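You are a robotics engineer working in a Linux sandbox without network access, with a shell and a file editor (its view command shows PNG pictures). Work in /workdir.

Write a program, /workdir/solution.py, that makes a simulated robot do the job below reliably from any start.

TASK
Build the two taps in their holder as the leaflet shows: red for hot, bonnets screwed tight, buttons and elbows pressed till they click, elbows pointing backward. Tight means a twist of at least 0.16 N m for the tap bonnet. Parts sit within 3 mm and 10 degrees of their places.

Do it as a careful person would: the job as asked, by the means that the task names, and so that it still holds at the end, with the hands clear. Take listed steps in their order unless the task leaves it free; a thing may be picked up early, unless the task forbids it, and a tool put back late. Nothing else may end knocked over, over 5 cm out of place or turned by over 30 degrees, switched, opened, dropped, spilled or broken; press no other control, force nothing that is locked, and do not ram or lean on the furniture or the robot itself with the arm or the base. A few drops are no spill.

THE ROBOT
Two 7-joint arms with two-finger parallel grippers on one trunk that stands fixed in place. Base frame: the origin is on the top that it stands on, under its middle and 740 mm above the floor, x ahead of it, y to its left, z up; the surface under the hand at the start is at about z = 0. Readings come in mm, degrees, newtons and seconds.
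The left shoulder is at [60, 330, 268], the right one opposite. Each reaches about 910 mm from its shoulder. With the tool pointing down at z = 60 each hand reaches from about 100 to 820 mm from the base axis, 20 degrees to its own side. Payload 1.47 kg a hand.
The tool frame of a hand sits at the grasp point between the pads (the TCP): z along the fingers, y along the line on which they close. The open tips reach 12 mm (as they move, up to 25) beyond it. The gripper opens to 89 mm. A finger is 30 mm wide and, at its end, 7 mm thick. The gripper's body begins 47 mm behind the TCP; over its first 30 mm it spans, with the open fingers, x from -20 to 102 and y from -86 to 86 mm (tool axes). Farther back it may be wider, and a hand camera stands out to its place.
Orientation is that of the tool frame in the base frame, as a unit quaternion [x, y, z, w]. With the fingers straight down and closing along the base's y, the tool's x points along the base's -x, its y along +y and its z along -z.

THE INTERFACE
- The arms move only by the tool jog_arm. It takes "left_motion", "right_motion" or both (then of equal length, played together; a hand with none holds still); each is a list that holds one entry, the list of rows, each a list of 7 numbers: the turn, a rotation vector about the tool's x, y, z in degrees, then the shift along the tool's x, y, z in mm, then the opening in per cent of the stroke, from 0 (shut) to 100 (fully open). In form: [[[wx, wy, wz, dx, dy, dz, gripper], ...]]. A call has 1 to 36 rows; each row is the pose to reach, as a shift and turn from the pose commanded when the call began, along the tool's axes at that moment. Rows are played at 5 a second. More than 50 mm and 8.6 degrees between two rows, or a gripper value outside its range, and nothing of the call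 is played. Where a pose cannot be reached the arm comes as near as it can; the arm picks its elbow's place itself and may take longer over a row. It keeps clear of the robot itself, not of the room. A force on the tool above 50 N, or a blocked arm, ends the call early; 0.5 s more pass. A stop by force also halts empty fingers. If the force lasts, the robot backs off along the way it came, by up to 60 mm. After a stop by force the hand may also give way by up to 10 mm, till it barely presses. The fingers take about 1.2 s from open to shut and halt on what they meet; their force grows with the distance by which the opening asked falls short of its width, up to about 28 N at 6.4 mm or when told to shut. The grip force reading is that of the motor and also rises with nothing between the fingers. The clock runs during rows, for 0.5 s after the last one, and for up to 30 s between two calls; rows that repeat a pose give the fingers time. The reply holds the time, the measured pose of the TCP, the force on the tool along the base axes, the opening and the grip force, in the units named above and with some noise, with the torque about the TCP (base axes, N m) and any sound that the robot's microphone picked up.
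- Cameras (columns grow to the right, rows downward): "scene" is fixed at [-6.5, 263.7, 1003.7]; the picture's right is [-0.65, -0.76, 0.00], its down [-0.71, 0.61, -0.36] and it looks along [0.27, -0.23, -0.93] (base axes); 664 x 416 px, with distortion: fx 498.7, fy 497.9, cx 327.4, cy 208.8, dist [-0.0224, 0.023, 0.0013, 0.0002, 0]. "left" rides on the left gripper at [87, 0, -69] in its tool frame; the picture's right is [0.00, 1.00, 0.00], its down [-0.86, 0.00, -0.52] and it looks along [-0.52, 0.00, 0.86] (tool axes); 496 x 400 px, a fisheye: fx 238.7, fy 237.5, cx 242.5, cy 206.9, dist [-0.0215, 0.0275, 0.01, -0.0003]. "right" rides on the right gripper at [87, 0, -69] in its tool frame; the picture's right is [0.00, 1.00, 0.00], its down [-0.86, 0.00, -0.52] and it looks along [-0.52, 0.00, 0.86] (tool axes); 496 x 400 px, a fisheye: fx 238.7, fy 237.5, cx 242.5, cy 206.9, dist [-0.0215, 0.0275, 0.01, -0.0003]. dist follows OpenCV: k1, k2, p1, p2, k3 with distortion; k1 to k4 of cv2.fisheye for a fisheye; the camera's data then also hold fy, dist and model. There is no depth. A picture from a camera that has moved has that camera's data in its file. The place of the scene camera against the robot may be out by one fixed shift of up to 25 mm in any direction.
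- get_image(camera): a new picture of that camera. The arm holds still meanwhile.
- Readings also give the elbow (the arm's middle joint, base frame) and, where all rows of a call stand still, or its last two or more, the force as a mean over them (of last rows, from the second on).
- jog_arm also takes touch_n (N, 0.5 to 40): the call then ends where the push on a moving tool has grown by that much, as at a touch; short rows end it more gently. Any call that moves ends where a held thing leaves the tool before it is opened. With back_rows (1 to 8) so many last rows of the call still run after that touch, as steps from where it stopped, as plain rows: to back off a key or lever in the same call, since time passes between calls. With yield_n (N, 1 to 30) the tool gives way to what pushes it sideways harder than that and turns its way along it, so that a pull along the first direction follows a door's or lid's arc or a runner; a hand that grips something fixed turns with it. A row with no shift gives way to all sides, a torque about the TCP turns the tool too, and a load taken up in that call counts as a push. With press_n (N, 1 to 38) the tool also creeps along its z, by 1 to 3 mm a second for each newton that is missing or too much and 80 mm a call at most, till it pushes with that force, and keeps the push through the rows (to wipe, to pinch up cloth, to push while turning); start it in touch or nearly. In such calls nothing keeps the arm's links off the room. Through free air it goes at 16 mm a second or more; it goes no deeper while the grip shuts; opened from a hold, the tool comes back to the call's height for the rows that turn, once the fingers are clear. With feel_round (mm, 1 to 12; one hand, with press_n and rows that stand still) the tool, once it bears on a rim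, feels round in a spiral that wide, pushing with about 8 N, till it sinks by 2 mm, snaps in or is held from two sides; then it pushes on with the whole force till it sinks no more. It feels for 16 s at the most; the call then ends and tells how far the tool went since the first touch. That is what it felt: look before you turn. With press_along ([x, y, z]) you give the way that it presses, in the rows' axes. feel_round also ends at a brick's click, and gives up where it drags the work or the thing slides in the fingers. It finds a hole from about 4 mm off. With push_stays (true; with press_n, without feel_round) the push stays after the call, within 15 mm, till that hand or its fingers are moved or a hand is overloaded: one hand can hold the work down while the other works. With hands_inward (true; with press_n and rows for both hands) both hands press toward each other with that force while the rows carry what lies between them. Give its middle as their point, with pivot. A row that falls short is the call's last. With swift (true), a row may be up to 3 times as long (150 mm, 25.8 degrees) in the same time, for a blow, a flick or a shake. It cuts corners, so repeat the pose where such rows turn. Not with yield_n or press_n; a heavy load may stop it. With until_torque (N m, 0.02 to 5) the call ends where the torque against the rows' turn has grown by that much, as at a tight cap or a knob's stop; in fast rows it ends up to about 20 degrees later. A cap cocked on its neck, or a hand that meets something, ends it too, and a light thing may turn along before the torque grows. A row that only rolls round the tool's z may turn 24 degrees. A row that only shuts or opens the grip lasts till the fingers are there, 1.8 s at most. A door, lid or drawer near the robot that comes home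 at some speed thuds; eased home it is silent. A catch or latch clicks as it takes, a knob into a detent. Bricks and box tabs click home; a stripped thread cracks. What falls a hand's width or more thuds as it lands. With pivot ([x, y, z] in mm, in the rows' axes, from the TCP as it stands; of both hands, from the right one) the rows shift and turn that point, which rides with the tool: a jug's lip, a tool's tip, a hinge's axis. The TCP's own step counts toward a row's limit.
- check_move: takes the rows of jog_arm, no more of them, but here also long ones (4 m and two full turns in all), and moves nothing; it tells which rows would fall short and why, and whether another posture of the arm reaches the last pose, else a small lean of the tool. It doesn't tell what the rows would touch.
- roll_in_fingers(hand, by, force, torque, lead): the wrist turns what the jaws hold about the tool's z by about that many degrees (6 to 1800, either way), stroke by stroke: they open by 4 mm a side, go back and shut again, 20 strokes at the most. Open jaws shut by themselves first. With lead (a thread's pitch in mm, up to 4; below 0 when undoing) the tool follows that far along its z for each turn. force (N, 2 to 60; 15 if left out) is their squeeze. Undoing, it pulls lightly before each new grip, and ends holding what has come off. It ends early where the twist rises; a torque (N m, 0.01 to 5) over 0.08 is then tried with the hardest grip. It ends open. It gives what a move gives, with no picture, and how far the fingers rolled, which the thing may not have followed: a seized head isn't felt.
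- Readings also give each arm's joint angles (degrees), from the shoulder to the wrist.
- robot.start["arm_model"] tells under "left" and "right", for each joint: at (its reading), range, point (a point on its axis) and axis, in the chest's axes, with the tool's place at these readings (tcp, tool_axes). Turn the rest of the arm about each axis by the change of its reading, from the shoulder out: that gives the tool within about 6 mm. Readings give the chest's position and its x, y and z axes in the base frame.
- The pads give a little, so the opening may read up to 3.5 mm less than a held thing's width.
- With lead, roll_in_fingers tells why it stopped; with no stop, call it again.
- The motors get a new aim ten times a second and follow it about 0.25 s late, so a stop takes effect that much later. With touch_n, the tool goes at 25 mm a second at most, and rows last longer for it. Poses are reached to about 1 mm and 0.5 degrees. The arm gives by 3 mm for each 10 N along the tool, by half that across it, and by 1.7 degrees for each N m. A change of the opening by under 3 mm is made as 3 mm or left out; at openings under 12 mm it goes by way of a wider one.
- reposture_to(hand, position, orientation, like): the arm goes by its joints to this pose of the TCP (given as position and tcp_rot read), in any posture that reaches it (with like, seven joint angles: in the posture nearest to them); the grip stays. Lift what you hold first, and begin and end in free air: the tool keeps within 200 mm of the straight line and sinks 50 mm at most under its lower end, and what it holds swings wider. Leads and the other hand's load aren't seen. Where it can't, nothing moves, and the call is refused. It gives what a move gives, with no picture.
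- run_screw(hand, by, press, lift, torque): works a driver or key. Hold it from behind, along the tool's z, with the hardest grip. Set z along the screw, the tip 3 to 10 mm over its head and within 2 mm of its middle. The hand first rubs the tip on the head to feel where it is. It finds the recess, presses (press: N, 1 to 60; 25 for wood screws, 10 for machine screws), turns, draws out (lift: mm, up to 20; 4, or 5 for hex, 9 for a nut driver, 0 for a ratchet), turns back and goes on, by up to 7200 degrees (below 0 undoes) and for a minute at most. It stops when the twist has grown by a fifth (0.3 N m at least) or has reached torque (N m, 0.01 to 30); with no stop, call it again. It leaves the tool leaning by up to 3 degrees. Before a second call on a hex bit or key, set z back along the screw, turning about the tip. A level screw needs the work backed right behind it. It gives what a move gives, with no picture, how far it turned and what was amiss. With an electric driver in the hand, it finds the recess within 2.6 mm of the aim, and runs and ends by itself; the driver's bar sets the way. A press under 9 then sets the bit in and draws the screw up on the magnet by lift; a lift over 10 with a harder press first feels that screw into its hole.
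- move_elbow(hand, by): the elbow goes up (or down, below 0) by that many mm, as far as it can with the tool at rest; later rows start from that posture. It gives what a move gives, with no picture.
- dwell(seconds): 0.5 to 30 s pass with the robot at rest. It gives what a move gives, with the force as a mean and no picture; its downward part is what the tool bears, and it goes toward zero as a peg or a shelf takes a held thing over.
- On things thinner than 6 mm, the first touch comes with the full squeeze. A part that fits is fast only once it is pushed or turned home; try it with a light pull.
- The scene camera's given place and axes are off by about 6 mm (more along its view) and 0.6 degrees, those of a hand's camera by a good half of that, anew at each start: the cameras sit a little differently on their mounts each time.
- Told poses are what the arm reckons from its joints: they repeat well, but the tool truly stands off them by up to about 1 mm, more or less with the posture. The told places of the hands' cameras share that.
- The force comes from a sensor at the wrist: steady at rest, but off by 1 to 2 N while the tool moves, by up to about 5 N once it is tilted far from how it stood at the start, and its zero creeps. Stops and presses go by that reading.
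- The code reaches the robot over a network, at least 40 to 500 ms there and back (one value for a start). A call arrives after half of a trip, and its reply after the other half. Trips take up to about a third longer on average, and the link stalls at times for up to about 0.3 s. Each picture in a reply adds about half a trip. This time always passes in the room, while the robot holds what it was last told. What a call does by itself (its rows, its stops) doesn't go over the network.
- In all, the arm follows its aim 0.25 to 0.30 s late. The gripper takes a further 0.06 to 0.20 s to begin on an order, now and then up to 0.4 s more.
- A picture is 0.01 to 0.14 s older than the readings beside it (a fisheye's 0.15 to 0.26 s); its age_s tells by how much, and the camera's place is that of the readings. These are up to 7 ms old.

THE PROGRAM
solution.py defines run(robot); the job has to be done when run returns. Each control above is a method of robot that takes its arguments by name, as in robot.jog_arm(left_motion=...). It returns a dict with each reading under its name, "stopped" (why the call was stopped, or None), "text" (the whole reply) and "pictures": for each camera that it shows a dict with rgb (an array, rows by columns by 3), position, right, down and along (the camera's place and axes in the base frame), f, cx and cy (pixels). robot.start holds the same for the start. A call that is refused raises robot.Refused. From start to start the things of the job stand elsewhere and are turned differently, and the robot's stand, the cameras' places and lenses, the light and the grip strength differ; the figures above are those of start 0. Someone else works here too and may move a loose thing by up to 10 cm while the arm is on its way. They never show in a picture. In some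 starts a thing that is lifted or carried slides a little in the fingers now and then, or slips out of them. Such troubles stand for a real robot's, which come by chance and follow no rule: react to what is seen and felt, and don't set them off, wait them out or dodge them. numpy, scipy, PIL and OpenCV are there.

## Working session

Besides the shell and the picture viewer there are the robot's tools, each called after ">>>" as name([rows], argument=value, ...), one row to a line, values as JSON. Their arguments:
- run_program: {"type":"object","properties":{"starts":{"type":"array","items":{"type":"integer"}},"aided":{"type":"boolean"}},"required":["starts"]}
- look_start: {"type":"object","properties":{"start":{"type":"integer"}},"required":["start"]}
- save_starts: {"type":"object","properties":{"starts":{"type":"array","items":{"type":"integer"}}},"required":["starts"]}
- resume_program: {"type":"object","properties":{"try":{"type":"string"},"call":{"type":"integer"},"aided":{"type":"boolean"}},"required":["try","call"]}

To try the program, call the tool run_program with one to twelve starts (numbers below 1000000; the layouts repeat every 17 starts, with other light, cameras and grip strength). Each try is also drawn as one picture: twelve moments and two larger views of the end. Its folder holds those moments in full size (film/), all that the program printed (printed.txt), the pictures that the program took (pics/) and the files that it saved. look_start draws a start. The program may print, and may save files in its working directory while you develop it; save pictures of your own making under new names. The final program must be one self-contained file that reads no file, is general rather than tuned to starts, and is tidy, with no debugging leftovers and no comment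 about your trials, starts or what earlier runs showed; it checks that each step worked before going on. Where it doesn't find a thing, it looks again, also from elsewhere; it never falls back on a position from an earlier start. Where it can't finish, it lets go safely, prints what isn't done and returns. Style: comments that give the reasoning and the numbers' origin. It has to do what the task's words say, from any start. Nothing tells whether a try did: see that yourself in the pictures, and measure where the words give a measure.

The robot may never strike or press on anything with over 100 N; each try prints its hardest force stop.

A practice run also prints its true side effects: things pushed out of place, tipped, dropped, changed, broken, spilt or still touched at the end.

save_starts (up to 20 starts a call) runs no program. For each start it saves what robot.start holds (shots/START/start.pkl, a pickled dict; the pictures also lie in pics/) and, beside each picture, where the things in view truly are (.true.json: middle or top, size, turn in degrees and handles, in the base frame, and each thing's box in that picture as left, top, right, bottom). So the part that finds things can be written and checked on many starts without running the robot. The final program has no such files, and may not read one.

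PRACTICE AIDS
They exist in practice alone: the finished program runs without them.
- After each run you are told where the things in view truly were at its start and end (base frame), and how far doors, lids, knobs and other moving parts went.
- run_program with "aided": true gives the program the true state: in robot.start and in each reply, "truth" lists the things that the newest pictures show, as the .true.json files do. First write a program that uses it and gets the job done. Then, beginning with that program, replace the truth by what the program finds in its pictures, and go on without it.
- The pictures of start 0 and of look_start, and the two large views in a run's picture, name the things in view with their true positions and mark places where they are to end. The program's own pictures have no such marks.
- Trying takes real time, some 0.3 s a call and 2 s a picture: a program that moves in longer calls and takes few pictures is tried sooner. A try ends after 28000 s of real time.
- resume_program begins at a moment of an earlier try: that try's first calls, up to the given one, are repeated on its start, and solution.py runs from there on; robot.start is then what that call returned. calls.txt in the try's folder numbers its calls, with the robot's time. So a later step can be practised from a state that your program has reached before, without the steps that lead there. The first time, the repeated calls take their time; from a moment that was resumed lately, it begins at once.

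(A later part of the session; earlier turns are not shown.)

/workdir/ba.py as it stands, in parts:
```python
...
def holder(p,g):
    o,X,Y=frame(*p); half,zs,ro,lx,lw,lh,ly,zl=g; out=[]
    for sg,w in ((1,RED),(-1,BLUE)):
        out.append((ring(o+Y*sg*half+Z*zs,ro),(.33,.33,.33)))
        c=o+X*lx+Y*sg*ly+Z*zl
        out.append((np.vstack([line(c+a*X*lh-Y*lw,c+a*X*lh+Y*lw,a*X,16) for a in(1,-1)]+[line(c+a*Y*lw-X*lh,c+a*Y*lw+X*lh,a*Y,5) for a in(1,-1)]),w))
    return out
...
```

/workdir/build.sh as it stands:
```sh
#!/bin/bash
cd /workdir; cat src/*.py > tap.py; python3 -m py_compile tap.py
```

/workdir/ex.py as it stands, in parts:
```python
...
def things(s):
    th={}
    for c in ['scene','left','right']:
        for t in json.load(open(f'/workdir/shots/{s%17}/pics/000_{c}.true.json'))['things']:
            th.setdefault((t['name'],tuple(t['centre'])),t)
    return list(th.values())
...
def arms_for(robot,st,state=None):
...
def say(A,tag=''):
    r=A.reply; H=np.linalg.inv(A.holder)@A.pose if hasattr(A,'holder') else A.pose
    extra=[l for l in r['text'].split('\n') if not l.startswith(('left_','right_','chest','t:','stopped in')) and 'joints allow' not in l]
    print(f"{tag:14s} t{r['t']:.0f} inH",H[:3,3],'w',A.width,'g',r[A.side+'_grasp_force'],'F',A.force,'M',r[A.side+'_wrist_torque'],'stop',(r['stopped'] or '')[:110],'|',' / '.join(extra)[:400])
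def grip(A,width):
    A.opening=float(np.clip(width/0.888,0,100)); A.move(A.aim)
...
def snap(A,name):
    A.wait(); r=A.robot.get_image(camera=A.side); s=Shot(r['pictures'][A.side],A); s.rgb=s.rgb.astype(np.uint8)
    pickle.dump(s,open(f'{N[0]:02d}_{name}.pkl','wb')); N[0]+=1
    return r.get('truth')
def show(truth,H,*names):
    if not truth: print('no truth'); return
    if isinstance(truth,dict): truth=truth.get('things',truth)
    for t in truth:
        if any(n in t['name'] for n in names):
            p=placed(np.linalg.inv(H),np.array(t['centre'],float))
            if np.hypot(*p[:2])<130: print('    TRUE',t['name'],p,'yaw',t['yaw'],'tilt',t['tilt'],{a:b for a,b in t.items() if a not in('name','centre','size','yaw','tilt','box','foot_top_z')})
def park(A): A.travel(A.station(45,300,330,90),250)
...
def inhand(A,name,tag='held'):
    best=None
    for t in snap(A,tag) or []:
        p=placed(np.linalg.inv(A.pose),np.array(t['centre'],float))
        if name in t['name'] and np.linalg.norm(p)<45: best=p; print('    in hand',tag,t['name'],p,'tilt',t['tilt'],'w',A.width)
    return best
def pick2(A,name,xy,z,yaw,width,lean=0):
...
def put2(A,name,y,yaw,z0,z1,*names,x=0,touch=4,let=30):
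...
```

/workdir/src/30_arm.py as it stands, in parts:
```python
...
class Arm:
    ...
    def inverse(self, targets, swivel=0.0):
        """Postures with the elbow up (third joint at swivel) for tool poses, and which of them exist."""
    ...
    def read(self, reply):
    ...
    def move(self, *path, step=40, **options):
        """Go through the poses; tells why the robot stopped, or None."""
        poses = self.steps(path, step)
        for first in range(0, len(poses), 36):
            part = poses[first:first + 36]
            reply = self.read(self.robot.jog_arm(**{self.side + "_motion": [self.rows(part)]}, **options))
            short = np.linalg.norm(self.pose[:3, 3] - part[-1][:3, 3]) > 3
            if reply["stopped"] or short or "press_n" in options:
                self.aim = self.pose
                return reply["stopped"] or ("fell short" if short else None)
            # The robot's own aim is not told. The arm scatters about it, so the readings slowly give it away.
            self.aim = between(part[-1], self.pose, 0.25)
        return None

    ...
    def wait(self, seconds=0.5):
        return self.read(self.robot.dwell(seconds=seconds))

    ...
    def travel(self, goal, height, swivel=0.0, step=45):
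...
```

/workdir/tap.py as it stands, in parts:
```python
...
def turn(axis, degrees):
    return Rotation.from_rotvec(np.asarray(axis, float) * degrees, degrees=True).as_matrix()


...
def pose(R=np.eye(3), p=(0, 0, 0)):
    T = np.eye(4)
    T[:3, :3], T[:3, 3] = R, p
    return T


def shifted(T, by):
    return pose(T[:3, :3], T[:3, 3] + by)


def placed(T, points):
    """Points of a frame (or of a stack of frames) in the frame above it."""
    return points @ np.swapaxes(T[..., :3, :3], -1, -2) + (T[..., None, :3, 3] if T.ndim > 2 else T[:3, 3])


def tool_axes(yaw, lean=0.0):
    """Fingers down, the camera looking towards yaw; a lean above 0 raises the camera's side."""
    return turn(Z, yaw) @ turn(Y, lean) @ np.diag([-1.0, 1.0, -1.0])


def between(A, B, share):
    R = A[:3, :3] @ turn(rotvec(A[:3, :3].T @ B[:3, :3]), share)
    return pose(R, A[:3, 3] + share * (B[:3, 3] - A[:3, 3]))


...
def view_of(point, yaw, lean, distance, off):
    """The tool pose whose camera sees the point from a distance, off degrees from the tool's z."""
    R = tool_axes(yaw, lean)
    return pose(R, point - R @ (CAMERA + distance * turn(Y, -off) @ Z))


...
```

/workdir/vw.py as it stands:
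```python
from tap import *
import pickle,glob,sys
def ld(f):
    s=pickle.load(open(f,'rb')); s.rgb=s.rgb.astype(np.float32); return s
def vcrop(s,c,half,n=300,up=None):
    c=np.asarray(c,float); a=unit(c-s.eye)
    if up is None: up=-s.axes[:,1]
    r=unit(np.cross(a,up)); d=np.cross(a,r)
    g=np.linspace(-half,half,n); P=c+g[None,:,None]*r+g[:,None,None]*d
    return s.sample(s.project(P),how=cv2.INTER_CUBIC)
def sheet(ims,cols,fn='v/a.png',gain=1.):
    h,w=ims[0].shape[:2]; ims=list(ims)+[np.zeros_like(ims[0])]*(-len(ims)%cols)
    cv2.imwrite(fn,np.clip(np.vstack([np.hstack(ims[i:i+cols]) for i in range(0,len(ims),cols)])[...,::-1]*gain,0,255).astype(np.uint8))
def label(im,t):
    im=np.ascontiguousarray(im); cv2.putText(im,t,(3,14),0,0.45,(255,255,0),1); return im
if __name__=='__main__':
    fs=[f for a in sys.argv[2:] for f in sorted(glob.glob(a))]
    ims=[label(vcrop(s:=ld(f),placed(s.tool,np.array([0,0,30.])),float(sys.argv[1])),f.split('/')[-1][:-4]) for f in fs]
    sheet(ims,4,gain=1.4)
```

```bash
cd /workdir
cat > solution.py <<'EOF'
import sys,pickle
sys.path.insert(0,'/workdir')
from ex import *
def run(robot):
    L,R=arms_for(robot,8,'/workdir/runs/014_start25/arms.pkl')
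    pick2(R,'bonnet',(249,-256),31,90,52)
    put2(R,'bonnet',-42,90,140,90,'washer','spring',let=0,touch=3)
    A=R
    for i in range(4):
        A.move(shifted(A.aim,-2*Z),step=1); A.wait(); say(A,'push'); 
        if A.force[2]>12: break
    show(snap(A,'b'),A.holder,'bonnet','washer')
    print(A.reply['text'])
    # turn clockwise seen from above = positive about tool z
    for k in range(5):
        A.move(A.aim@pose(turn(Z,-0.01)),press_n=8) if k==0 else None
        rows=[[0,0,20*(i+1),0,0,0,0] for i in range(3)]
        A.read(robot.jog_arm(right_motion=[rows],press_n=8,until_torque=0.2)); A.aim=A.pose; say(A,'turn'); print(A.q[6])
    show(snap(A,'b'),A.holder,'bonnet','washer')
EOF
sed -i 's/pick2(R,.bonnet.,(249,-256),31,90,52)/pick2(R,"bonnet",(249,-256),31,90,52)/; s/put2(R,.bonnet.,-42,90,/put2(R,"bonnet",-42,90,/' solution.py; grep -h "allow" runs/011_start8/printed.txt | head -3 | cut -c100-300
```

```text
0] stop None | right joints allow a turn about the tool's z of: [330.0, -20.0]
] stop None | right joints allow a turn about the tool's z of: [330.0, -20.0]
] stop None | right joints allow a turn about the tool's z of: [360.0, -20.0]
```

>>> resume_program(try="015_start25", call=313, aided=true)

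```text
start 25: the program ran to its end; ended at 514 s after 38 calls; force stops 0; side effects: tap bonnet0 is still touched; picture: runs/016_start25/film.png
truly, at the start (base frame, mm): tap block middle [342.0, -110.0, 28.0], turned -165.0 degrees; valve seal middle [430.0, 26.0, 6.0], turned -160.0 degrees; red plunger middle [405.0, 428.0, 23.0], turned -152.0 degrees; spring middle [317.0, 207.0, 13.0], turned 58.0 degrees; brass washer middle [366.0, 278.0, 16.0], turned -92.0 degrees; valve seal middle [437.0, 291.0, 12.0], turned -66.0 degrees; blue plunger middle [197.0, 160.0, 23.0], turned 70.0 degrees; spring middle [337.0, 340.0, 13.0], turned -135.0 degrees; brass washer middle [365.0, 218.0, 16.0], turned -92.0 degrees; tap bonnet middle [249.0, -256.0, 12.0], turned 121.0 degrees; red push button middle [467.0, 95.0, 7.0], turned -20.0 degrees; red hose elbow middle [506.0, -258.0, 8.0], turned 70.0 degrees; tap bonnet middle [428.0, -238.0, 12.0], turned -103.0 degrees; blue push button middle [295.0, 388.0, 7.0], turned -90.0 degrees; blue hose elbow middle [338.0, -267.0, 8.0], turned -79.0 degrees; parts board middle [339.0, 279.0, 7.0], turned -92.0 degrees
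truly, at the end (base frame, mm): tap block middle [320.0, 31.0, 38.0], turned -90.0 degrees; red plunger middle [298.0, 72.0, 73.0], turned -152.0 degrees; spring middle [298.0, 72.0, 62.0], turned 57.0 degrees; brass washer middle [298.0, 72.0, 72.0], turned -1.0 degrees; valve seal middle [299.0, 73.0, 44.0], turned -70.0 degrees; blue plunger middle [298.0, -12.0, 73.0], turned 70.0 degrees; spring middle [298.0, -12.0, 62.0], turned -136.0 degrees; brass washer middle [298.0, -12.0, 71.0], turned -1.0 degrees; tap bonnet middle [298.0, -11.0, 76.0], turned 90.0 degrees; red push button middle [466.0, 95.0, 7.0], turned -20.0 degrees; red hose elbow middle [506.0, -258.0, 8.0], turned 70.0 degrees; tap bonnet middle [428.0, -238.0, 12.0], turned -103.0 degrees; blue push button middle [295.0, 388.0, 7.0], turned -90.0 degrees; blue hose elbow middle [338.0, -267.0, 8.0], turned -79.0 degrees; filter housing middle [268.0, 492.0, 58.0], turned -90.0 degrees; filter housing middle [363.0, 492.0, 58.0], turned -90.0 degrees
| 
    TRUE brass washer [ 0.59 41.8  71.16] yaw -1.0 tilt 0 {}
    TRUE brass washer [  0.64 -42.2   71.16] yaw -1.0 tilt 0 {}
    TRUE tap bonnet [  0.64 -41.2   76.16] yaw 121.0 tilt 0 {}
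t: 506.9
left_position: [272.7, 542.0, 330.2]
left_tcp_rot: [0.923, -0.384, 0.0, 0.001]
left_contact_force: [-0.2, 0.1, -0.1]
left_mean force: [-0.1, 0.01, -0.23]
left_wrist_torque: [-0.01, -0.02, 0.0]
left_grip_width: 30.2
left_grasp_force: 0.0
left_joint angles: [-42.7, -34.9, -1.6, 131.3, -0.9, 83.6, -89.1]
left_elbow: [-32.0, 246.9, 538.0]
right_position: [298.0, -11.1, 95.2]
right_tcp_rot: [-0.707, 0.708, 0.0, 0.0]
right_contact_force: [-3.7, -3.3, 13.4]
right_mean force: [-3.78, -3.34, 13.3]
right_wrist_torque: [-0.14, 0.05, 0.03]
right_grip_width: 34.9
right_grasp_force: 28.1
right_joint angles: [63.2, -0.8, -9.9, 142.4, -0.3, 38.5, 143.5]
right_elbow: [89.0, -291.9, 561.9]
chest position: [-0.1, 0.0, 268.1]
chest axes: [[1.0, 0.0, 0.0001], [0.0, 1.0, 0.0], [-0.0001, 0.0, 1.0]]
turn           t509 inH [  0.64 -41.4   95.16] w 34.9 g 27.8 F [-2.  -1.1  8.4] M [-0.11, 0.11, 0.02] stop  | right hand out of reach, approached as far as the arm can: row 2 (row 2: joint 7 at its end (1 is at the shoulder); short by 0.0 mm and 8.0 degrees)
175.3
turn           t510 inH [  0.74 -41.5   95.06] w 34.9 g 28.1 F [-2.  -1.2  8.5] M [-0.11, 0.11, 0.02] stop  | right hand out of reach, approached as far as the arm can: row 1 (row 1: joint 7 at its end (1 is at the shoulder); short by 0.0 mm and 20.0 degrees)
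175.3
turn           t511 inH [  0.74 -41.5   95.06] w 34.9 g 28.0 F [-2.  -1.1  8.4] M [-0.11, 0.1, 0.02] stop  | right hand out of reach, approached as far as the arm can: row 1 (row 1: joint 7 at its end (1 is at the shoulder); short by 0.0 mm and 20.0 degrees)
175.3
turn           t512 inH [  0.74 -41.5   95.06] w 34.9 g 27.5 F [-2.  -1.1  8.3] M [-0.1, 0.1, 0.02] stop  | right hand out of reach, approached as far as the arm can: row 1 (row 1: joint 7 at its end (1 is at the shoulder); short by 0.0 mm and 20.0 degrees)
175.3
turn           t512 inH [  0.74 -41.5   95.06] w 34.9 g 27.6 F [-2.1 -1.1  8.4] M [-0.11, 0.09, 0.02] stop  | right hand out of reach, approached as far as the arm can: row 1 (row 1: joint 7 at its end (1 is at the shoulder); short by 0.0 mm and 20.0 degrees)
175.3
    TRUE brass washer [ 0.59 41.8  72.16] yaw -1.0 tilt 0 {}
    TRUE brass washer [  0.64 -42.2   71.16] yaw -1.0 tilt 0 {}
    TRUE tap bonnet [  0.64 -41.2   76.16] yaw 90.0 tilt 0 {}
```

```bash
cd /workdir; head -12 runs/016_start25/printed.txt | cut -c1-200; tail -9 runs/016_start25/calls.txt; cat > solution.py <<'EOF'
import sys,pickle
sys.path.insert(0,'/workdir')
from ex import *
def run(robot):
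    L,R=arms_for(robot,8,'/workdir/runs/014_start25/arms.pkl'); A=R
    for k in range(6):
        r=A.read(robot.roll_in_fingers(hand='right',by=180,force=25,torque=0.25,lead=2)); A.aim=A.pose; say(A,'roll'); print(A.q[6])
        show(snap(A,'b'),A.holder,'bonnet')
EOF
```

```text
    in hand open tap bonnet [-0.02 -0.13 19.  ] tilt 0 w 51.5
    in hand shut tap bonnet [-0.05 -0.1  19.  ] tilt 0 w 34.9
    in hand lifted tap bonnet [ 0.8   0.05 18.7 ] tilt 0 w 34.9
    in hand over tap bonnet [-0.    0.05 19.3 ] tilt 0 w 34.9
bonnet down    t498 inH [  0.14 -41.7   95.36] w 34.9 g 28.1 F [-0.2  0.5  0.4] M [0.03, -0.08, -0.01] stop stopped in row 24 (right hand): the force on the tool changed by as much as was asked; the c
    TRUE spring [ 0.59 41.8  62.16] yaw 57.0 tilt 0 {}
    TRUE brass washer [ 0.59 40.8  72.16] yaw -1.0 tilt 0 {}
    TRUE spring [  0.64 -42.2   62.16] yaw -137.0 tilt 0 {}
    TRUE brass washer [ -0.36 -42.21  72.16] yaw -1.0 tilt 0 {}
    TRUE tap bonnet [  0.64 -42.2   76.16] yaw 122.0 tilt 0 {}
push           t501 inH [  0.24 -41.5   95.36] w 34.9 g 28.5 F [-1.4 -1.3  4.9] M [-0.01, -0.05, 0.0] stop  | 
push           t504 inH [  0.34 -41.3   95.36] w 34.9 g 27.9 F [-2.6 -1.4  8.6] M [0.03, -0.01, 0.03] stop  | 
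343 507.0 s get_image
344 507.9 s jog_arm
345 509.0 s jog_arm
346 509.9 s jog_arm
347 510.7 s jog_arm
348 511.6 s jog_arm
349 512.5 s jog_arm
350 513.6 s dwell
351 513.7 s get_image
```

>>> resume_program(try="016_start25", call=351, aided=true)

```text
start 25: the program ran to its end; ended at 644 s after 18 calls; force stops 0; side effects: none; picture: runs/017_start25/film.png
truly, at the start (base frame, mm): tap block middle [342.0, -110.0, 28.0], turned -165.0 degrees; valve seal middle [430.0, 26.0, 6.0], turned -160.0 degrees; red plunger middle [405.0, 428.0, 23.0], turned -152.0 degrees; spring middle [317.0, 207.0, 13.0], turned 58.0 degrees; brass washer middle [366.0, 278.0, 16.0], turned -92.0 degrees; valve seal middle [437.0, 291.0, 12.0], turned -66.0 degrees; blue plunger middle [197.0, 160.0, 23.0], turned 70.0 degrees; spring middle [337.0, 340.0, 13.0], turned -135.0 degrees; brass washer middle [365.0, 218.0, 16.0], turned -92.0 degrees; tap bonnet middle [249.0, -256.0, 12.0], turned 121.0 degrees; red push button middle [467.0, 95.0, 7.0], turned -20.0 degrees; red hose elbow middle [506.0, -258.0, 8.0], turned 70.0 degrees; tap bonnet middle [428.0, -238.0, 12.0], turned -103.0 degrees; blue push button middle [295.0, 388.0, 7.0], turned -90.0 degrees; blue hose elbow middle [338.0, -267.0, 8.0], turned -79.0 degrees; parts board middle [339.0, 279.0, 7.0], turned -92.0 degrees
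truly, at the end (base frame, mm): tap block middle [320.0, 30.0, 38.0], turned -91.0 degrees; red plunger middle [298.0, 71.0, 73.0], turned -153.0 degrees; spring middle [299.0, 72.0, 62.0], turned 56.0 degrees; brass washer middle [298.0, 71.0, 72.0], turned -2.0 degrees; blue plunger middle [297.0, -13.0, 73.0], turned 69.0 degrees; tap bonnet middle [297.0, -12.0, 70.0], turned 89.0 degrees; red push button middle [466.0, 95.0, 7.0], turned -20.0 degrees; red hose elbow middle [506.0, -258.0, 8.0], turned 70.0 degrees; tap bonnet middle [428.0, -238.0, 12.0], turned -103.0 degrees; blue push button middle [295.0, 388.0, 7.0], turned -90.0 degrees; blue hose elbow middle [338.0, -267.0, 8.0], turned -79.0 degrees; filter housing middle [268.0, 492.0, 58.0], turned -90.0 degrees; filter housing middle [363.0, 492.0, 58.0], turned -90.0 degrees; white cartridge middle [258.0, 582.0, 35.0], turned -90.0 degrees; green cartridge middle [333.0, 582.0, 35.0], turned -90.0 degrees; parts board middle [343.0, 280.0, 7.0], turned -91.0 degrees
roll           t541 inH [  0.74 -42.3   93.66] w 51.8 g 0.0 F [-0.3  0.3  0.1] M [-0.03, -0.04, 0.0] stop  | fingers rolled: 180.0 / strokes: 3
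-4.7
    TRUE tap bonnet [  0.64 -42.2   75.16] yaw -90.0 tilt 0 {}
roll           t562 inH [  0.24 -41.9   92.16] w 51.8 g 0.2 F [-0.4  0.3  0. ] M [-0.05, -0.07, -0.01] stop  | fingers rolled: 180.0 / strokes: 3
-3.8
    TRUE tap bonnet [  0.64 -42.2   74.16] yaw 89.0 tilt 0 {}
roll           t582 inH [ -0.26 -42.01  91.86] w 51.8 g 0.1 F [-0.5  0.4  0. ] M [-0.05, -0.08, -0.02] stop  | fingers rolled: 180.0 / strokes: 3
-3.9
    TRUE tap bonnet [  0.64 -42.2   73.16] yaw -90.0 tilt 0 {}
roll           t602 inH [  0.24 -40.9   90.86] w 51.8 g 0.0 F [-0.3  0.5  0.2] M [-0.07, -0.05, -0.01] stop  | fingers rolled: 180.0 / strokes: 3
-3.5
    TRUE tap bonnet [ -0.36 -42.21  72.16] yaw 89.0 tilt 0 {}
roll           t623 inH [ -0.56 -41.11  90.96] w 51.8 g 0.1 F [-0.5  0.4  0.3] M [-0.05, -0.07, -0.02] stop  | fingers rolled: 180.0 / strokes: 3
-3.5
    TRUE tap bonnet [  0.64 -42.2   71.16] yaw -91.0 tilt 0 {}
roll           t643 inH [ -0.96 -41.11  90.66] w 51.8 g 0.1 F [-0.4  0.2  0.2] M [-0.03, -0.07, -0.01] stop  | fingers rolled: 180.0 / strokes: 3
-3.5
    TRUE tap bonnet [ -0.36 -42.21  70.16] yaw 89.0 tilt 0 {}
```

```bash
cd /workdir; cat > solution.py <<'EOF'
import sys,pickle
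sys.path.insert(0,'/workdir')
from ex import *
def run(robot):
    L,R=arms_for(robot,8,'/workdir/runs/014_start25/arms.pkl'); A=R
    for k in range(3):
        r=A.read(robot.roll_in_fingers(hand='right',by=720,force=25,torque=0.25,lead=2)); A.aim=A.pose; say(A,'roll'); print(A.q[6],{k:v for k,v in r.items() if not k.startswith(('left','right','chest','text','truth'))})
        show(snap(A,'b'),A.holder,'bonnet','block')
    A.opening=58
    for k in range(2):
        grip(A,0); 
        rows=[[0,0,2*(i+1),0,0,0,0] for i in range(10)]
        A.read(robot.jog_arm(right_motion=[rows],until_torque=0.3)); A.aim=A.pose; say(A,'turn'); print(A.q[6]); A.wait(); say(A,'rest')
        show(snap(A,'b'),A.holder,'bonnet','block')
        grip(A,52)
    A.move(shifted(A.aim,50*Z)); show(snap(A,'b'),A.holder,'bonnet','block','plunger')
EOF
```

```text
(no output)
```

>>> resume_program(try="017_start25", call=369, aided=true)

```text
start 25: the program ran to its end; ended at 720 s after 24 calls; force stops 0; side effects: none; picture: runs/018_start25/film.png
truly, at the start (base frame, mm): tap block middle [342.0, -110.0, 28.0], turned -165.0 degrees; valve seal middle [430.0, 26.0, 6.0], turned -160.0 degrees; red plunger middle [405.0, 428.0, 23.0], turned -152.0 degrees; spring middle [317.0, 207.0, 13.0], turned 58.0 degrees; brass washer middle [366.0, 278.0, 16.0], turned -92.0 degrees; valve seal middle [437.0, 291.0, 12.0], turned -66.0 degrees; blue plunger middle [197.0, 160.0, 23.0], turned 70.0 degrees; spring middle [337.0, 340.0, 13.0], turned -135.0 degrees; brass washer middle [365.0, 218.0, 16.0], turned -92.0 degrees; tap bonnet middle [249.0, -256.0, 12.0], turned 121.0 degrees; red push button middle [467.0, 95.0, 7.0], turned -20.0 degrees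; red hose elbow middle [506.0, -258.0, 8.0], turned 70.0 degrees; tap bonnet middle [428.0, -238.0, 12.0], turned -103.0 degrees; blue push button middle [295.0, 388.0, 7.0], turned -90.0 degrees; blue hose elbow middle [338.0, -267.0, 8.0], turned -79.0 degrees; parts board middle [339.0, 279.0, 7.0], turned -92.0 degrees
truly, at the end (base frame, mm): tap block middle [320.0, 30.0, 38.0], turned -90.0 degrees; red plunger middle [297.0, 71.0, 73.0], turned -152.0 degrees; brass washer middle [297.0, 71.0, 72.0], turned -1.0 degrees; blue plunger middle [297.0, -13.0, 73.0], turned 70.0 degrees; tap bonnet middle [298.0, -12.0, 68.0], turned 122.0 degrees; red push button middle [466.0, 95.0, 7.0], turned -20.0 degrees; tap bonnet middle [428.0, -238.0, 12.0], turned -103.0 degrees; blue push button middle [295.0, 388.0, 7.0], turned -90.0 degrees; blue hose elbow middle [338.0, -267.0, 8.0], turned -79.0 degrees; filter housing middle [268.0, 492.0, 58.0], turned -90.0 degrees; filter housing middle [363.0, 492.0, 58.0], turned -90.0 degrees; white cartridge middle [258.0, 582.0, 35.0], turned -90.0 degrees; green cartridge middle [333.0, 582.0, 35.0], turned -90.0 degrees; tap leaflet middle [613.0, 27.0, 133.0], turned -87.0 degrees; parts board middle [343.0, 280.0, 7.0], turned -91.0 degrees; filter housing middle [458.0, 492.0, 58.0], turned -90.0 degrees
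st rose to the torque asked for
84.7 {'stopped': 'the twist at the wrist rose to the torque asked for', 't': 673.4, 'fingers rolled': 278.0, 'strokes': 4, 'pictures': {}}
    TRUE tap block [22.62 -0.19 38.16] yaw -90.0 tilt 0 {}
    TRUE tap bonnet [  0.64 -42.2   68.16] yaw 123.0 tilt 0 {}
roll           t688 inH [ -1.66 -41.21  91.06] w 52.6 g 0.1 F [-0.3  0.3  0.2] M [-0.04, -0.04, -0.01] stop the twist at the wrist rose to the torque asked for | fingers rolled: 7.0 / strokes: 2 / stopped: the twist at the wrist rose to the torque asked for
94.9 {'stopped': 'the twist at the wrist rose to the torque asked for', 't': 688.3, 'fingers rolled': 7.0, 'strokes': 2, 'pictures': {}}
    TRUE tap block [22.62 -0.19 38.16] yaw -90.0 tilt 0 {}
    TRUE tap bonnet [  0.64 -42.2   68.16] yaw 124.0 tilt 0 {}
roll           t703 inH [ -2.06 -41.21  91.26] w 51.5 g 0.0 F [-0.5  0.4  0.2] M [-0.05, -0.06, -0.02] stop the twist at the wrist rose to the torque asked for | fingers rolled: 1.0 / strokes: 2 / stopped: the twist at the wrist rose to the torque asked for
99.7 {'stopped': 'the twist at the wrist rose to the torque asked for', 't': 703.1, 'fingers rolled': 1.0, 'strokes': 2, 'pictures': {}}
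    TRUE tap block [22.62 -0.19 38.16] yaw -90.0 tilt 0 {}
    TRUE tap bonnet [  0.64 -42.2   68.16] yaw 122.0 tilt 0 {}
turn           t708 inH [ -2.16 -40.81  91.36] w 33.8 g 28.1 F [-0.4  1.   0.4] M [-0.06, -0.05, -0.01] stop stopped in row 3 (right hand): the torque grew by the amount asked; the commanded pose is now the measured one | 
100.7
rest           t709 inH [ -2.16 -40.81  91.36] w 33.8 g 27.5 F [-0.2  1.1  0.2] M [-0.06, -0.06, -0.02] stop  | 
    TRUE tap block [22.62 -0.19 38.16] yaw -90.0 tilt 0 {}
    TRUE tap bonnet [ -0.36 -42.21  68.16] yaw 122.0 tilt 0 {}
turn           t714 inH [ -2.16 -40.51  91.46] w 33.8 g 28.0 F [-0.1  0.9  0.1] M [-0.07, -0.06, -0.03] stop stopped in row 3 (right hand): the torque grew by the amount asked; the commanded pose is now the measured one | 
101.8
rest           t715 inH [ -2.16 -40.51  91.46] w 33.8 g 27.8 F [0.  0.7 0.1] M [-0.05, -0.07, -0.05] stop  | 
    TRUE tap block [22.62 -0.19 38.16] yaw -90.0 tilt 0 {}
    TRUE tap bonnet [ -0.36 -42.21  68.16] yaw 122.0 tilt 0 {}
    TRUE tap block [22.62 -0.19 38.16] yaw -90.0 tilt 0 {}
    TRUE red plunger [-0.41 40.79 73.16] yaw -152.0 tilt 0 {}
    TRUE blue plunger [ -0.36 -43.21  73.16] yaw 70.0 tilt 0 {}
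    TRUE tap bonnet [  0.64 -42.2   68.16] yaw 122.0 tilt 0 {}
```

```bash
cd /workdir
cat > solution.py <<'EOF'
import sys,pickle
sys.path.insert(0,'/workdir')
from ex import *
def run(robot):
    L,R=arms_for(robot,8,'/workdir/runs/014_start25/arms.pkl'); A=R
    park(R); A=L
    pick2(L,'button',(295,388),28,-90,42)
    put2(L,'button',-42,-90,140,100,let=0,touch=3)
    for i in range(14):
        A.move(shifted(A.aim,-1.5*Z),step=1.5); say(A,'push')
        if A.force[2]>35: break
    show(snap(A,'b'),A.holder,'button','plunger')
    grip(A,42); A.move(shifted(A.aim,50*Z)); show(snap(A,'b'),A.holder,'button','plunger')
    park(L); A=R
    # look at the elbows
    for c in ((338,-267,8),(506,-258,8)):
        for yaw in (90,180,270):
            A.travel(view_of(np.array(c,float),yaw,0,130,25),150); snap(A,'elbow')
EOF
```

```text
(no output)
```

>>> resume_program(try="018_start25", call=393, aided=true)

```text
start 25: the program crashed; ended at 748 s after 16 calls; force stops 0; side effects: none; picture: runs/019_start25/film.png
truly, at the start (base frame, mm): tap block middle [342.0, -110.0, 28.0], turned -165.0 degrees; valve seal middle [430.0, 26.0, 6.0], turned -160.0 degrees; red plunger middle [405.0, 428.0, 23.0], turned -152.0 degrees; spring middle [317.0, 207.0, 13.0], turned 58.0 degrees; brass washer middle [366.0, 278.0, 16.0], turned -92.0 degrees; valve seal middle [437.0, 291.0, 12.0], turned -66.0 degrees; blue plunger middle [197.0, 160.0, 23.0], turned 70.0 degrees; spring middle [337.0, 340.0, 13.0], turned -135.0 degrees; brass washer middle [365.0, 218.0, 16.0], turned -92.0 degrees; tap bonnet middle [249.0, -256.0, 12.0], turned 121.0 degrees; red push button middle [467.0, 95.0, 7.0], turned -20.0 degrees; red hose elbow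 middle [506.0, -258.0, 8.0], turned 70.0 degrees; tap bonnet middle [428.0, -238.0, 12.0], turned -103.0 degrees; blue push button middle [295.0, 388.0, 7.0], turned -90.0 degrees; blue hose elbow middle [338.0, -267.0, 8.0], turned -79.0 degrees; parts board middle [339.0, 279.0, 7.0], turned -92.0 degrees
truly, at the end (base frame, mm): tap block middle [320.0, 30.0, 38.0], turned -90.0 degrees; red plunger middle [297.0, 71.0, 73.0], turned -152.0 degrees; brass washer middle [297.0, 71.0, 72.0], turned -1.0 degrees; tap bonnet middle [298.0, -12.0, 68.0], turned 122.0 degrees; red push button middle [466.0, 95.0, 7.0], turned -20.0 degrees; red hose elbow middle [506.0, -258.0, 8.0], turned 70.0 degrees; tap bonnet middle [428.0, -238.0, 12.0], turned -103.0 degrees; blue push button middle [295.0, 388.0, 7.0], turned -90.0 degrees; blue hose elbow middle [338.0, -267.0, 8.0], turned -79.0 degrees; filter housing middle [268.0, 492.0, 58.0], turned -90.0 degrees; filter housing middle [363.0, 492.0, 58.0], turned -90.0 degrees; parts board middle [343.0, 280.0, 7.0], turned -91.0 degrees; filter housing middle [458.0, 492.0, 58.0], turned -90.0 degrees; green cartridge middle [333.0, 582.0, 35.0], turned -90.0 degrees; white cartridge middle [258.0, 582.0, 35.0], turned -90.0 degrees; black cartridge middle [408.0, 582.0, 35.0], turned -90.0 degrees
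    in hand open blue push button [ 0.18 -0.2  43.2 ] tilt 0 w 42.5
    in hand shut blue push button [ 0.18 -0.2  43.2 ] tilt 0 w 0.0
Traceback (most recent call last):
  File "solution.py", line 7, in run
    pick2(L,'button',(295,388),28,-90,42)
    ~~~~~^^^^^^^^^^^^^^^^^^^^^^^^^^^^^^^^
  File "/workdir/ex.py", line 90, in pick2
    if A.width<3: raise Trouble('lost')
                  ^^^^^^^^^^^^^^^^^^^^^
tap.Trouble: lost
```

```bash
cd /workdir; sed -i "s/(295,388),28,-90,42/(295,388),28,90,42/; s/    park(R); A=L/    A=L/" solution.py
```

```text
(no output)
```

>>> resume_program(try="019_start25", call=409, aided=true)

```text
start 25: the program ran to its end; ended at 863 s after 71 calls; force stops 0; side effects: none; picture: runs/020_start25/film.png
truly, at the start (base frame, mm): tap block middle [342.0, -110.0, 28.0], turned -165.0 degrees; valve seal middle [430.0, 26.0, 6.0], turned -160.0 degrees; red plunger middle [405.0, 428.0, 23.0], turned -152.0 degrees; spring middle [317.0, 207.0, 13.0], turned 58.0 degrees; brass washer middle [366.0, 278.0, 16.0], turned -92.0 degrees; valve seal middle [437.0, 291.0, 12.0], turned -66.0 degrees; blue plunger middle [197.0, 160.0, 23.0], turned 70.0 degrees; spring middle [337.0, 340.0, 13.0], turned -135.0 degrees; brass washer middle [365.0, 218.0, 16.0], turned -92.0 degrees; tap bonnet middle [249.0, -256.0, 12.0], turned 121.0 degrees; red push button middle [467.0, 95.0, 7.0], turned -20.0 degrees; red hose elbow middle [506.0, -258.0, 8.0], turned 70.0 degrees; tap bonnet middle [428.0, -238.0, 12.0], turned -103.0 degrees; blue push button middle [295.0, 388.0, 7.0], turned -90.0 degrees; blue hose elbow middle [338.0, -267.0, 8.0], turned -79.0 degrees; parts board middle [339.0,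 279.0, 7.0], turned -92.0 degrees
truly, at the end (base frame, mm): tap block middle [320.0, 30.0, 38.0], turned -90.0 degrees; red plunger middle [298.0, 71.0, 73.0], turned -154.0 degrees; brass washer middle [298.0, 71.0, 72.0], turned -3.0 degrees; tap bonnet middle [298.0, -12.0, 68.0], turned 122.0 degrees; red push button middle [466.0, 95.0, 7.0], turned -20.0 degrees; red hose elbow middle [506.0, -258.0, 8.0], turned 70.0 degrees; tap bonnet middle [428.0, -238.0, 12.0], turned -103.0 degrees; blue push button middle [298.0, -12.0, 95.0], turned 88.0 degrees; blue hose elbow middle [338.0, -267.0, 8.0], turned -79.0 degrees; filter housing middle [268.0, 492.0, 58.0], turned -90.0 degrees; filter housing middle [363.0, 492.0, 58.0], turned -90.0 degrees; white cartridge middle [258.0, 582.0, 35.0], turned -90.0 degrees; green cartridge middle [333.0, 582.0, 35.0], turned -90.0 degrees; filter housing middle [458.0, 492.0, 58.0], turned -90.0 degrees; black cartridge middle [408.0, 582.0, 35.0], turned -90.0 degrees; tap leaflet middle [613.0, 27.0, 133.0], turned -87.0 degrees
    in hand open blue push button [ 0.2  0.1 22.7] tilt 0 w 42.5
    in hand shut blue push button [ 0.4  -0.67 24.  ] tilt 0 w 24.1
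    in hand lifted blue push button [ 0.3  -0.17 23.6 ] tilt 0 w 24.1
    in hand over blue push button [ 0.93  1.01 23.6 ] tilt 0 w 24.1
button down    t785 inH [  0.77 -43.48 119.56] w 24.1 g 27.9 F [-0.2  0.3  1.4] M [0.0, -0.02, 0.0] stop stopped in row 11 (left hand): the force on the tool changed by as much as was asked; the commanded pose now l | 
    TRUE blue push button [  1.27 -42.98  95.56] yaw 90.0 tilt 0 {}
push           t787 inH [  0.27 -43.68 119.16] w 24.1 g 28.1 F [0.2 0.5 3.4] M [0.04, -0.05, 0.0] stop  | 
push           t788 inH [  0.87 -43.58 118.86] w 24.1 g 27.9 F [-0.3  0.4  5.3] M [0.0, 0.0, 0.0] stop  | 
push           t789 inH [  0.87 -43.78 118.66] w 24.1 g 27.6 F [-0.3  0.9  6.8] M [0.01, -0.03, 0.0] stop  | 
push           t790 inH [  0.77 -44.68 118.46] w 24.1 g 27.7 F [-0.7  1.3  9. ] M [0.03, -0.04, 0.01] stop  | 
push           t791 inH [  0.77 -44.88 117.66] w 24.1 g 28.1 F [-1.1  2.1 11.4] M [0.09, 0.05, 0.01] stop  | heard: snap
push           t792 inH [  0.97 -45.08 117.66] w 24.1 g 27.8 F [-1.5  1.8 13. ] M [0.07, 0.08, 0.0] stop  | 
push           t792 inH [  1.57 -45.48 117.56] w 24.1 g 27.9 F [-2.3  2.3 16.5] M [0.12, 0.13, 0.0] stop  | 
push           t793 inH [  1.87 -46.18 117.36] w 24.1 g 28.0 F [-3.6  3.4 19. ] M [0.14, 0.1, 0.01] stop  | 
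push           t794 inH [  1.97 -46.48 117.26] w 24.1 g 28.0 F [-3.4  3.9 22.3] M [0.14, 0.14, 0.01] stop  | 
push           t795 inH [  1.56 -47.08 117.26] w 24.1 g 28.2 F [-3.7  3.2 23.6] M [0.07, 0.11, 0.01] stop  | 
push           t796 inH [  1.56 -47.38 117.16] w 24.1 g 28.1 F [-4.   3.  25.4] M [0.1, 0.11, 0.01] stop  | 
push           t797 inH [  1.76 -48.18 117.06] w 24.1 g 27.9 F [-4.7  2.8 28.4] M [0.13, 0.2, 0.01] stop  | 
push           t798 inH [  1.86 -49.28 116.76] w 24.1 g 27.7 F [-5.2  2.3 30.5] M [0.1, 0.21, 0.01] stop  | 
push           t798 inH [  1.86 -50.18 116.76] w 24.1 g 28.2 F [-5.4  1.8 31.2] M [0.06, 0.21, 0.02] stop  | 
    TRUE red plunger [ 1.45 36.02 79.56] yaw -152.0 tilt 5 {}
    TRUE blue plunger [  2.26 -46.98  71.56] yaw 70.0 tilt 6 {}
    TRUE blue push button [  2.26 -49.98  93.56] yaw 90.0 tilt 6 {}
    TRUE red plunger [ 1.46 41.02 72.56] yaw -154.0 tilt 0 {}
    TRUE blue plunger [  1.28 -41.98  72.56] yaw 68.0 tilt 0 {}
    TRUE blue push button [  1.28 -41.98  94.56] yaw 88.0 tilt 0 {}
```

```bash
cd /workdir
python3 - <<'EOF'
from vw import *
fs=sorted(glob.glob('runs/020_start25/*elbow.pkl'))
ims=[]
for i,f in enumerate(fs):
    c=(338,-267,8) if i<3 else (506,-258,8)
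    s=ld(f); ims.append(vcrop(s,c,28,400,up=Z))
sheet(ims,3,gain=1.6)
EOF
```

```text
(no output)
```

View /workdir/v/a.png

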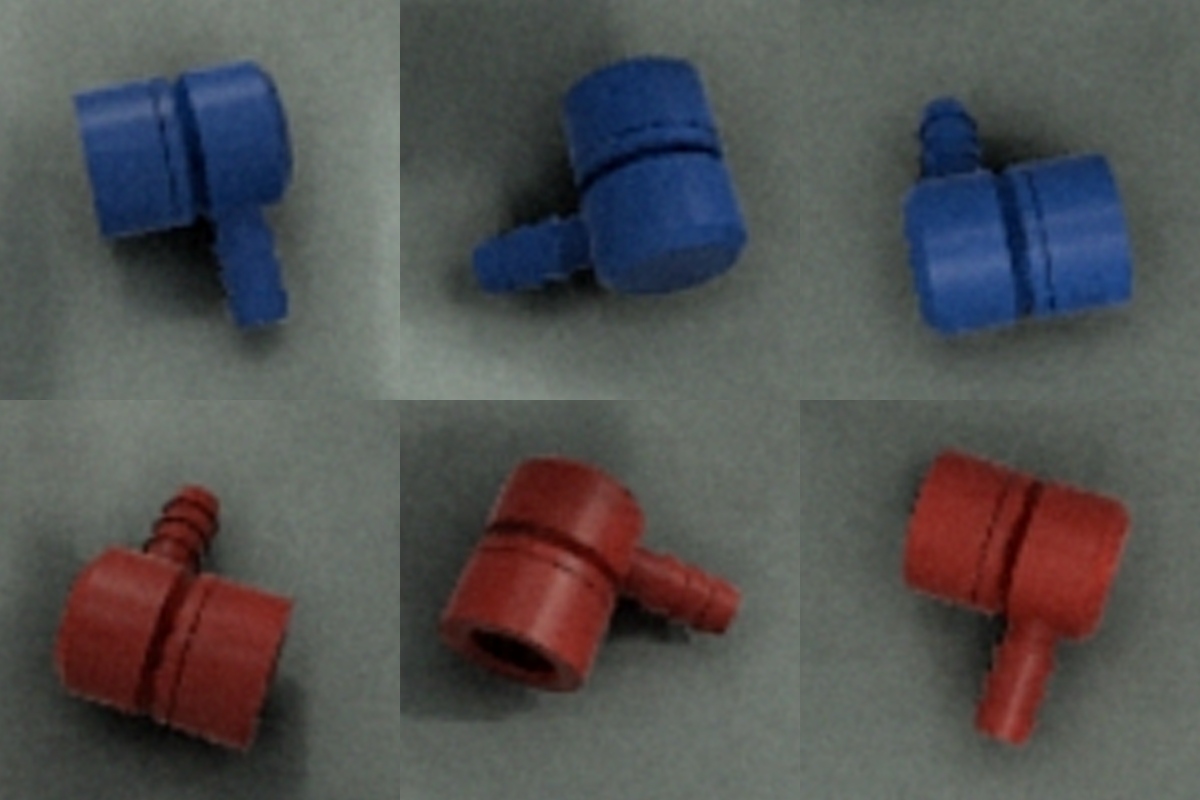

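```bash
cd /workdir; cat > solution.py <<'EOF'
import sys,pickle
sys.path.insert(0,'/workdir')
from ex import *
def run(robot):
    L,R=arms_for(robot,8,'/workdir/runs/014_start25/arms.pkl'); A=R
    # part frame: z = axis to the top, x = up when lying, origin at the socket face
    az=11; a=turn(Z,az)@X; P=pose(np.array([Z,np.cross(a,Z),a]).T,np.array([336.5,-259.4,10.5])-13.5*a)
    best=[]
    for al in (35,45,55):
      for flip in (0,1):
        Rt=tool_axes(az+180*flip,al*(1-2*flip)); 
        v0=-5; s0=20-(6.5+(-1-v0)*np.sin(np.radians(al)))/np.cos(np.radians(al))
        corner=placed(P,np.array([v0,0,s0])); up=Rt[:,0]*np.sign(Rt[2,0])
        T=pose(Rt,corner+15*up-25*Rt[:,2]); G=np.linalg.inv(P)@T
        for sw in (0,-25,25):
            q,ok=A.inverse(np.array([T,shifted(T,100*Z)]),sw)
            if ok.all():
                ys=np.arange(0,360,30); Ts=np.array([A.holder@pose(turn(Z,y),(50,-42,49))@G for y in ys])
                ok2=A.inverse(Ts)[1]; print(al,flip,sw,q[0].round(),ys[ok2]); best.append((al,flip,sw,T,G)); break
    al,flip,sw,T,G=[b for b in best if b[:2]==(35,1)][0]
    A.opening=36/0.888
    A.travel(shifted(T,70*Z),170,sw); A.move(T,step=8,touch_n=4); say(A,'at'); inhand(A,'elbow','open')
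    grip(A,0); inhand(A,'elbow','shut'); A.move(shifted(T,70*Z),step=20); inhand(A,'elbow','lifted')
    for y in (150,120,180):   # part x (side of the corner); the hand is on the part's +x side?
        pass
    print('hand side in part frame',G[:3,3],G[:3,2])
    C=A.holder@pose(turn(Z,-60),(50,-42,49))@G
    A.travel(shifted(C,40*Z),200); inhand(A,'elbow','over'); say(A,'over')
    A.move(shifted(C,-2*Z),step=2,touch_n=3); say(A,'down'); show(snap(A,'e'),A.holder,'elbow')
    grip(A,30); A.move(A.aim@pose(p=(0,0,-40))); show(snap(A,'e'),A.holder,'elbow')
EOF
```

```text
(no output)
```

>>> resume_program(try="020_start25", call=480, aided=true)

```text
start 25: the program ran to its end; ended at 898 s after 24 calls; force stops 0; side effects: none; picture: runs/021_start25/film.png
truly, at the start (base frame, mm): tap block middle [342.0, -110.0, 28.0], turned -165.0 degrees; valve seal middle [430.0, 26.0, 6.0], turned -160.0 degrees; red plunger middle [405.0, 428.0, 23.0], turned -152.0 degrees; spring middle [317.0, 207.0, 13.0], turned 58.0 degrees; brass washer middle [366.0, 278.0, 16.0], turned -92.0 degrees; valve seal middle [437.0, 291.0, 12.0], turned -66.0 degrees; blue plunger middle [197.0, 160.0, 23.0], turned 70.0 degrees; spring middle [337.0, 340.0, 13.0], turned -135.0 degrees; brass washer middle [365.0, 218.0, 16.0], turned -92.0 degrees; tap bonnet middle [249.0, -256.0, 12.0], turned 121.0 degrees; red push button middle [467.0, 95.0, 7.0], turned -20.0 degrees; red hose elbow middle [506.0, -258.0, 8.0], turned 70.0 degrees; tap bonnet middle [428.0, -238.0, 12.0], turned -103.0 degrees; blue push button middle [295.0, 388.0, 7.0], turned -90.0 degrees; blue hose elbow middle [338.0, -267.0, 8.0], turned -79.0 degrees; parts board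 middle [339.0, 279.0, 7.0], turned -92.0 degrees
truly, at the end (base frame, mm): tap block middle [320.0, 30.0, 38.0], turned -90.0 degrees; red plunger middle [298.0, 72.0, 73.0], turned -154.0 degrees; brass washer middle [298.0, 71.0, 72.0], turned -3.0 degrees; tap bonnet middle [298.0, -12.0, 68.0], turned 122.0 degrees; red push button middle [466.0, 95.0, 7.0], turned -20.0 degrees; red hose elbow middle [506.0, -258.0, 8.0], turned 70.0 degrees; tap bonnet middle [428.0, -238.0, 12.0], turned -103.0 degrees; blue push button middle [298.0, -12.0, 95.0], turned 88.0 degrees; blue hose elbow middle [349.0, -4.0, 65.0], turned -6.0 degrees; tap leaflet middle [613.0, 27.0, 133.0], turned -87.0 degrees; filter housing middle [268.0, 492.0, 58.0], turned -90.0 degrees; filter housing middle [363.0, 492.0, 58.0], turned -90.0 degrees; white cartridge middle [258.0, 582.0, 35.0], turned -90.0 degrees; green cartridge middle [333.0, 582.0, 35.0], turned -90.0 degrees; filter housing middle [458.0, 492.0, 58.0], turned -90.0 degrees; black cartridge middle [408.0, 582.0, 35.0], turned -90.0 degrees
35 1 0 [ 13.  14.   0. 136.   2.  65.   1.] [  0  30  90 120 150 180 210 240 270 300 330]
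45 1 0 [ 13.  23.   0. 126.   2.  76.   1.] [  0  30  90 120 150 180 210 240 270 300 330]
55 0 25 [ -11.   35.   25.  116.   -9.   87. -168.] [  0  30  60  90 120 150 180 210 240 270 300 330]
55 1 0 [ 13.  32.   0. 116.   2.  86.   1.] [  0  30  90 120 150 180 210 240 270 300 330]
at             t873 inH [  37.29 -290.18   35.36] w 36.4 g 0.1 F [-0.3  0.6  0.4] M [-0.07, -0.08, 0.05] stop  | 
    in hand open blue hose elbow [17.59  7.67 20.78] tilt 90 w 36.4
    in hand shut blue hose elbow [17.05  7.68 19.93] tilt 90 w 20.5
    in hand lifted blue hose elbow [17.41  7.74 19.92] tilt 90 w 20.5
hand side in part frame [24.08  0.   11.32] [-0.82 -0.   -0.57]
    in hand over blue hose elbow [17.27  7.72 20.09] tilt 1 w 20.5
over           t889 inH [ 62.15 -62.87 100.66] w 20.5 g 28.4 F [-0.7  0.6  0.5] M [-0.11, -0.09, -0.04] stop  | 
down           t893 inH [ 61.45 -62.97  70.46] w 20.5 g 28.0 F [-0.7  0.4  0.3] M [-0.08, -0.08, -0.05] stop stopped in row 18 (right hand): the force on the tool changed by as much as was asked; the commanded pose now  | 
    TRUE blue hose elbow [ 55.64 -36.17  73.16] yaw -48.0 tilt 1 {}
    TRUE blue hose elbow [ 51.64 -34.17  65.16] yaw -6.0 tilt 0 {}
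```

```bash
cd /workdir; python3 - <<'EOF'
s=open('/workdir/src/30_arm.py').read()
s=s.replace("""            # The robot's own aim is not told. The arm scatters about it, so the readings slowly give it away.
            self.aim = between(part[-1], self.pose, 0.25)
""","""            # The robot's own aim is not told. The arm scatters about it, so the readings slowly give it away.
            self.aim = between(part[-1], self.pose, 0.25 * (np.linalg.norm(self.force) < 2))
""")
open('/workdir/src/30_arm.py','w').write(s)
EOF
./build.sh; cat > solution.py <<'EOF'
import sys,pickle
sys.path.insert(0,'/workdir')
from ex import *
def run(robot):
    L,R=arms_for(robot,8,'/workdir/runs/014_start25/arms.pkl'); A=R
    A.move(shifted(A.aim,60*Z))
    T=A.holder@pose(tool_axes(84+180),(50,-42,55+25)); T2=A.holder@pose(tool_axes(180),(50,-42,55+25))
    A.opening=34/0.888
    A.travel(shifted(T,60*Z),170); snap(A,'e'); A.move(T,step=8,touch_n=4); say(A,'at')
    grip(A,0); say(A,'grip'); show(snap(A,'e'),A.holder,'elbow')
    A.move(T2); say(A,'turned'); show(snap(A,'e'),A.holder,'elbow')
    for i in range(14):
        A.move(shifted(A.aim,-1.2*Z),step=1.5); say(A,'push')
        if A.force[2]>25 or 'heard' in A.reply['text']: print(A.reply.keys()); break
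    show(snap(A,'e'),A.holder,'elbow','block')
    A.move(shifted(A.pose,0*Z)); say(A,'relax')
    for k in range(3):
        A.move(A.aim@pose(turn(Z,4))); say(A,'turn'); show(snap(A,'e'),A.holder,'elbow','block')
    A.move(A.aim@pose(turn(Z,-12))); 
    grip(A,34); A.move(shifted(A.aim,60*Z)); show(snap(A,'e'),A.holder,'elbow','block')
    # torque margin on the hot bonnet is tested elsewhere
EOF
```

```text
(no output)
```

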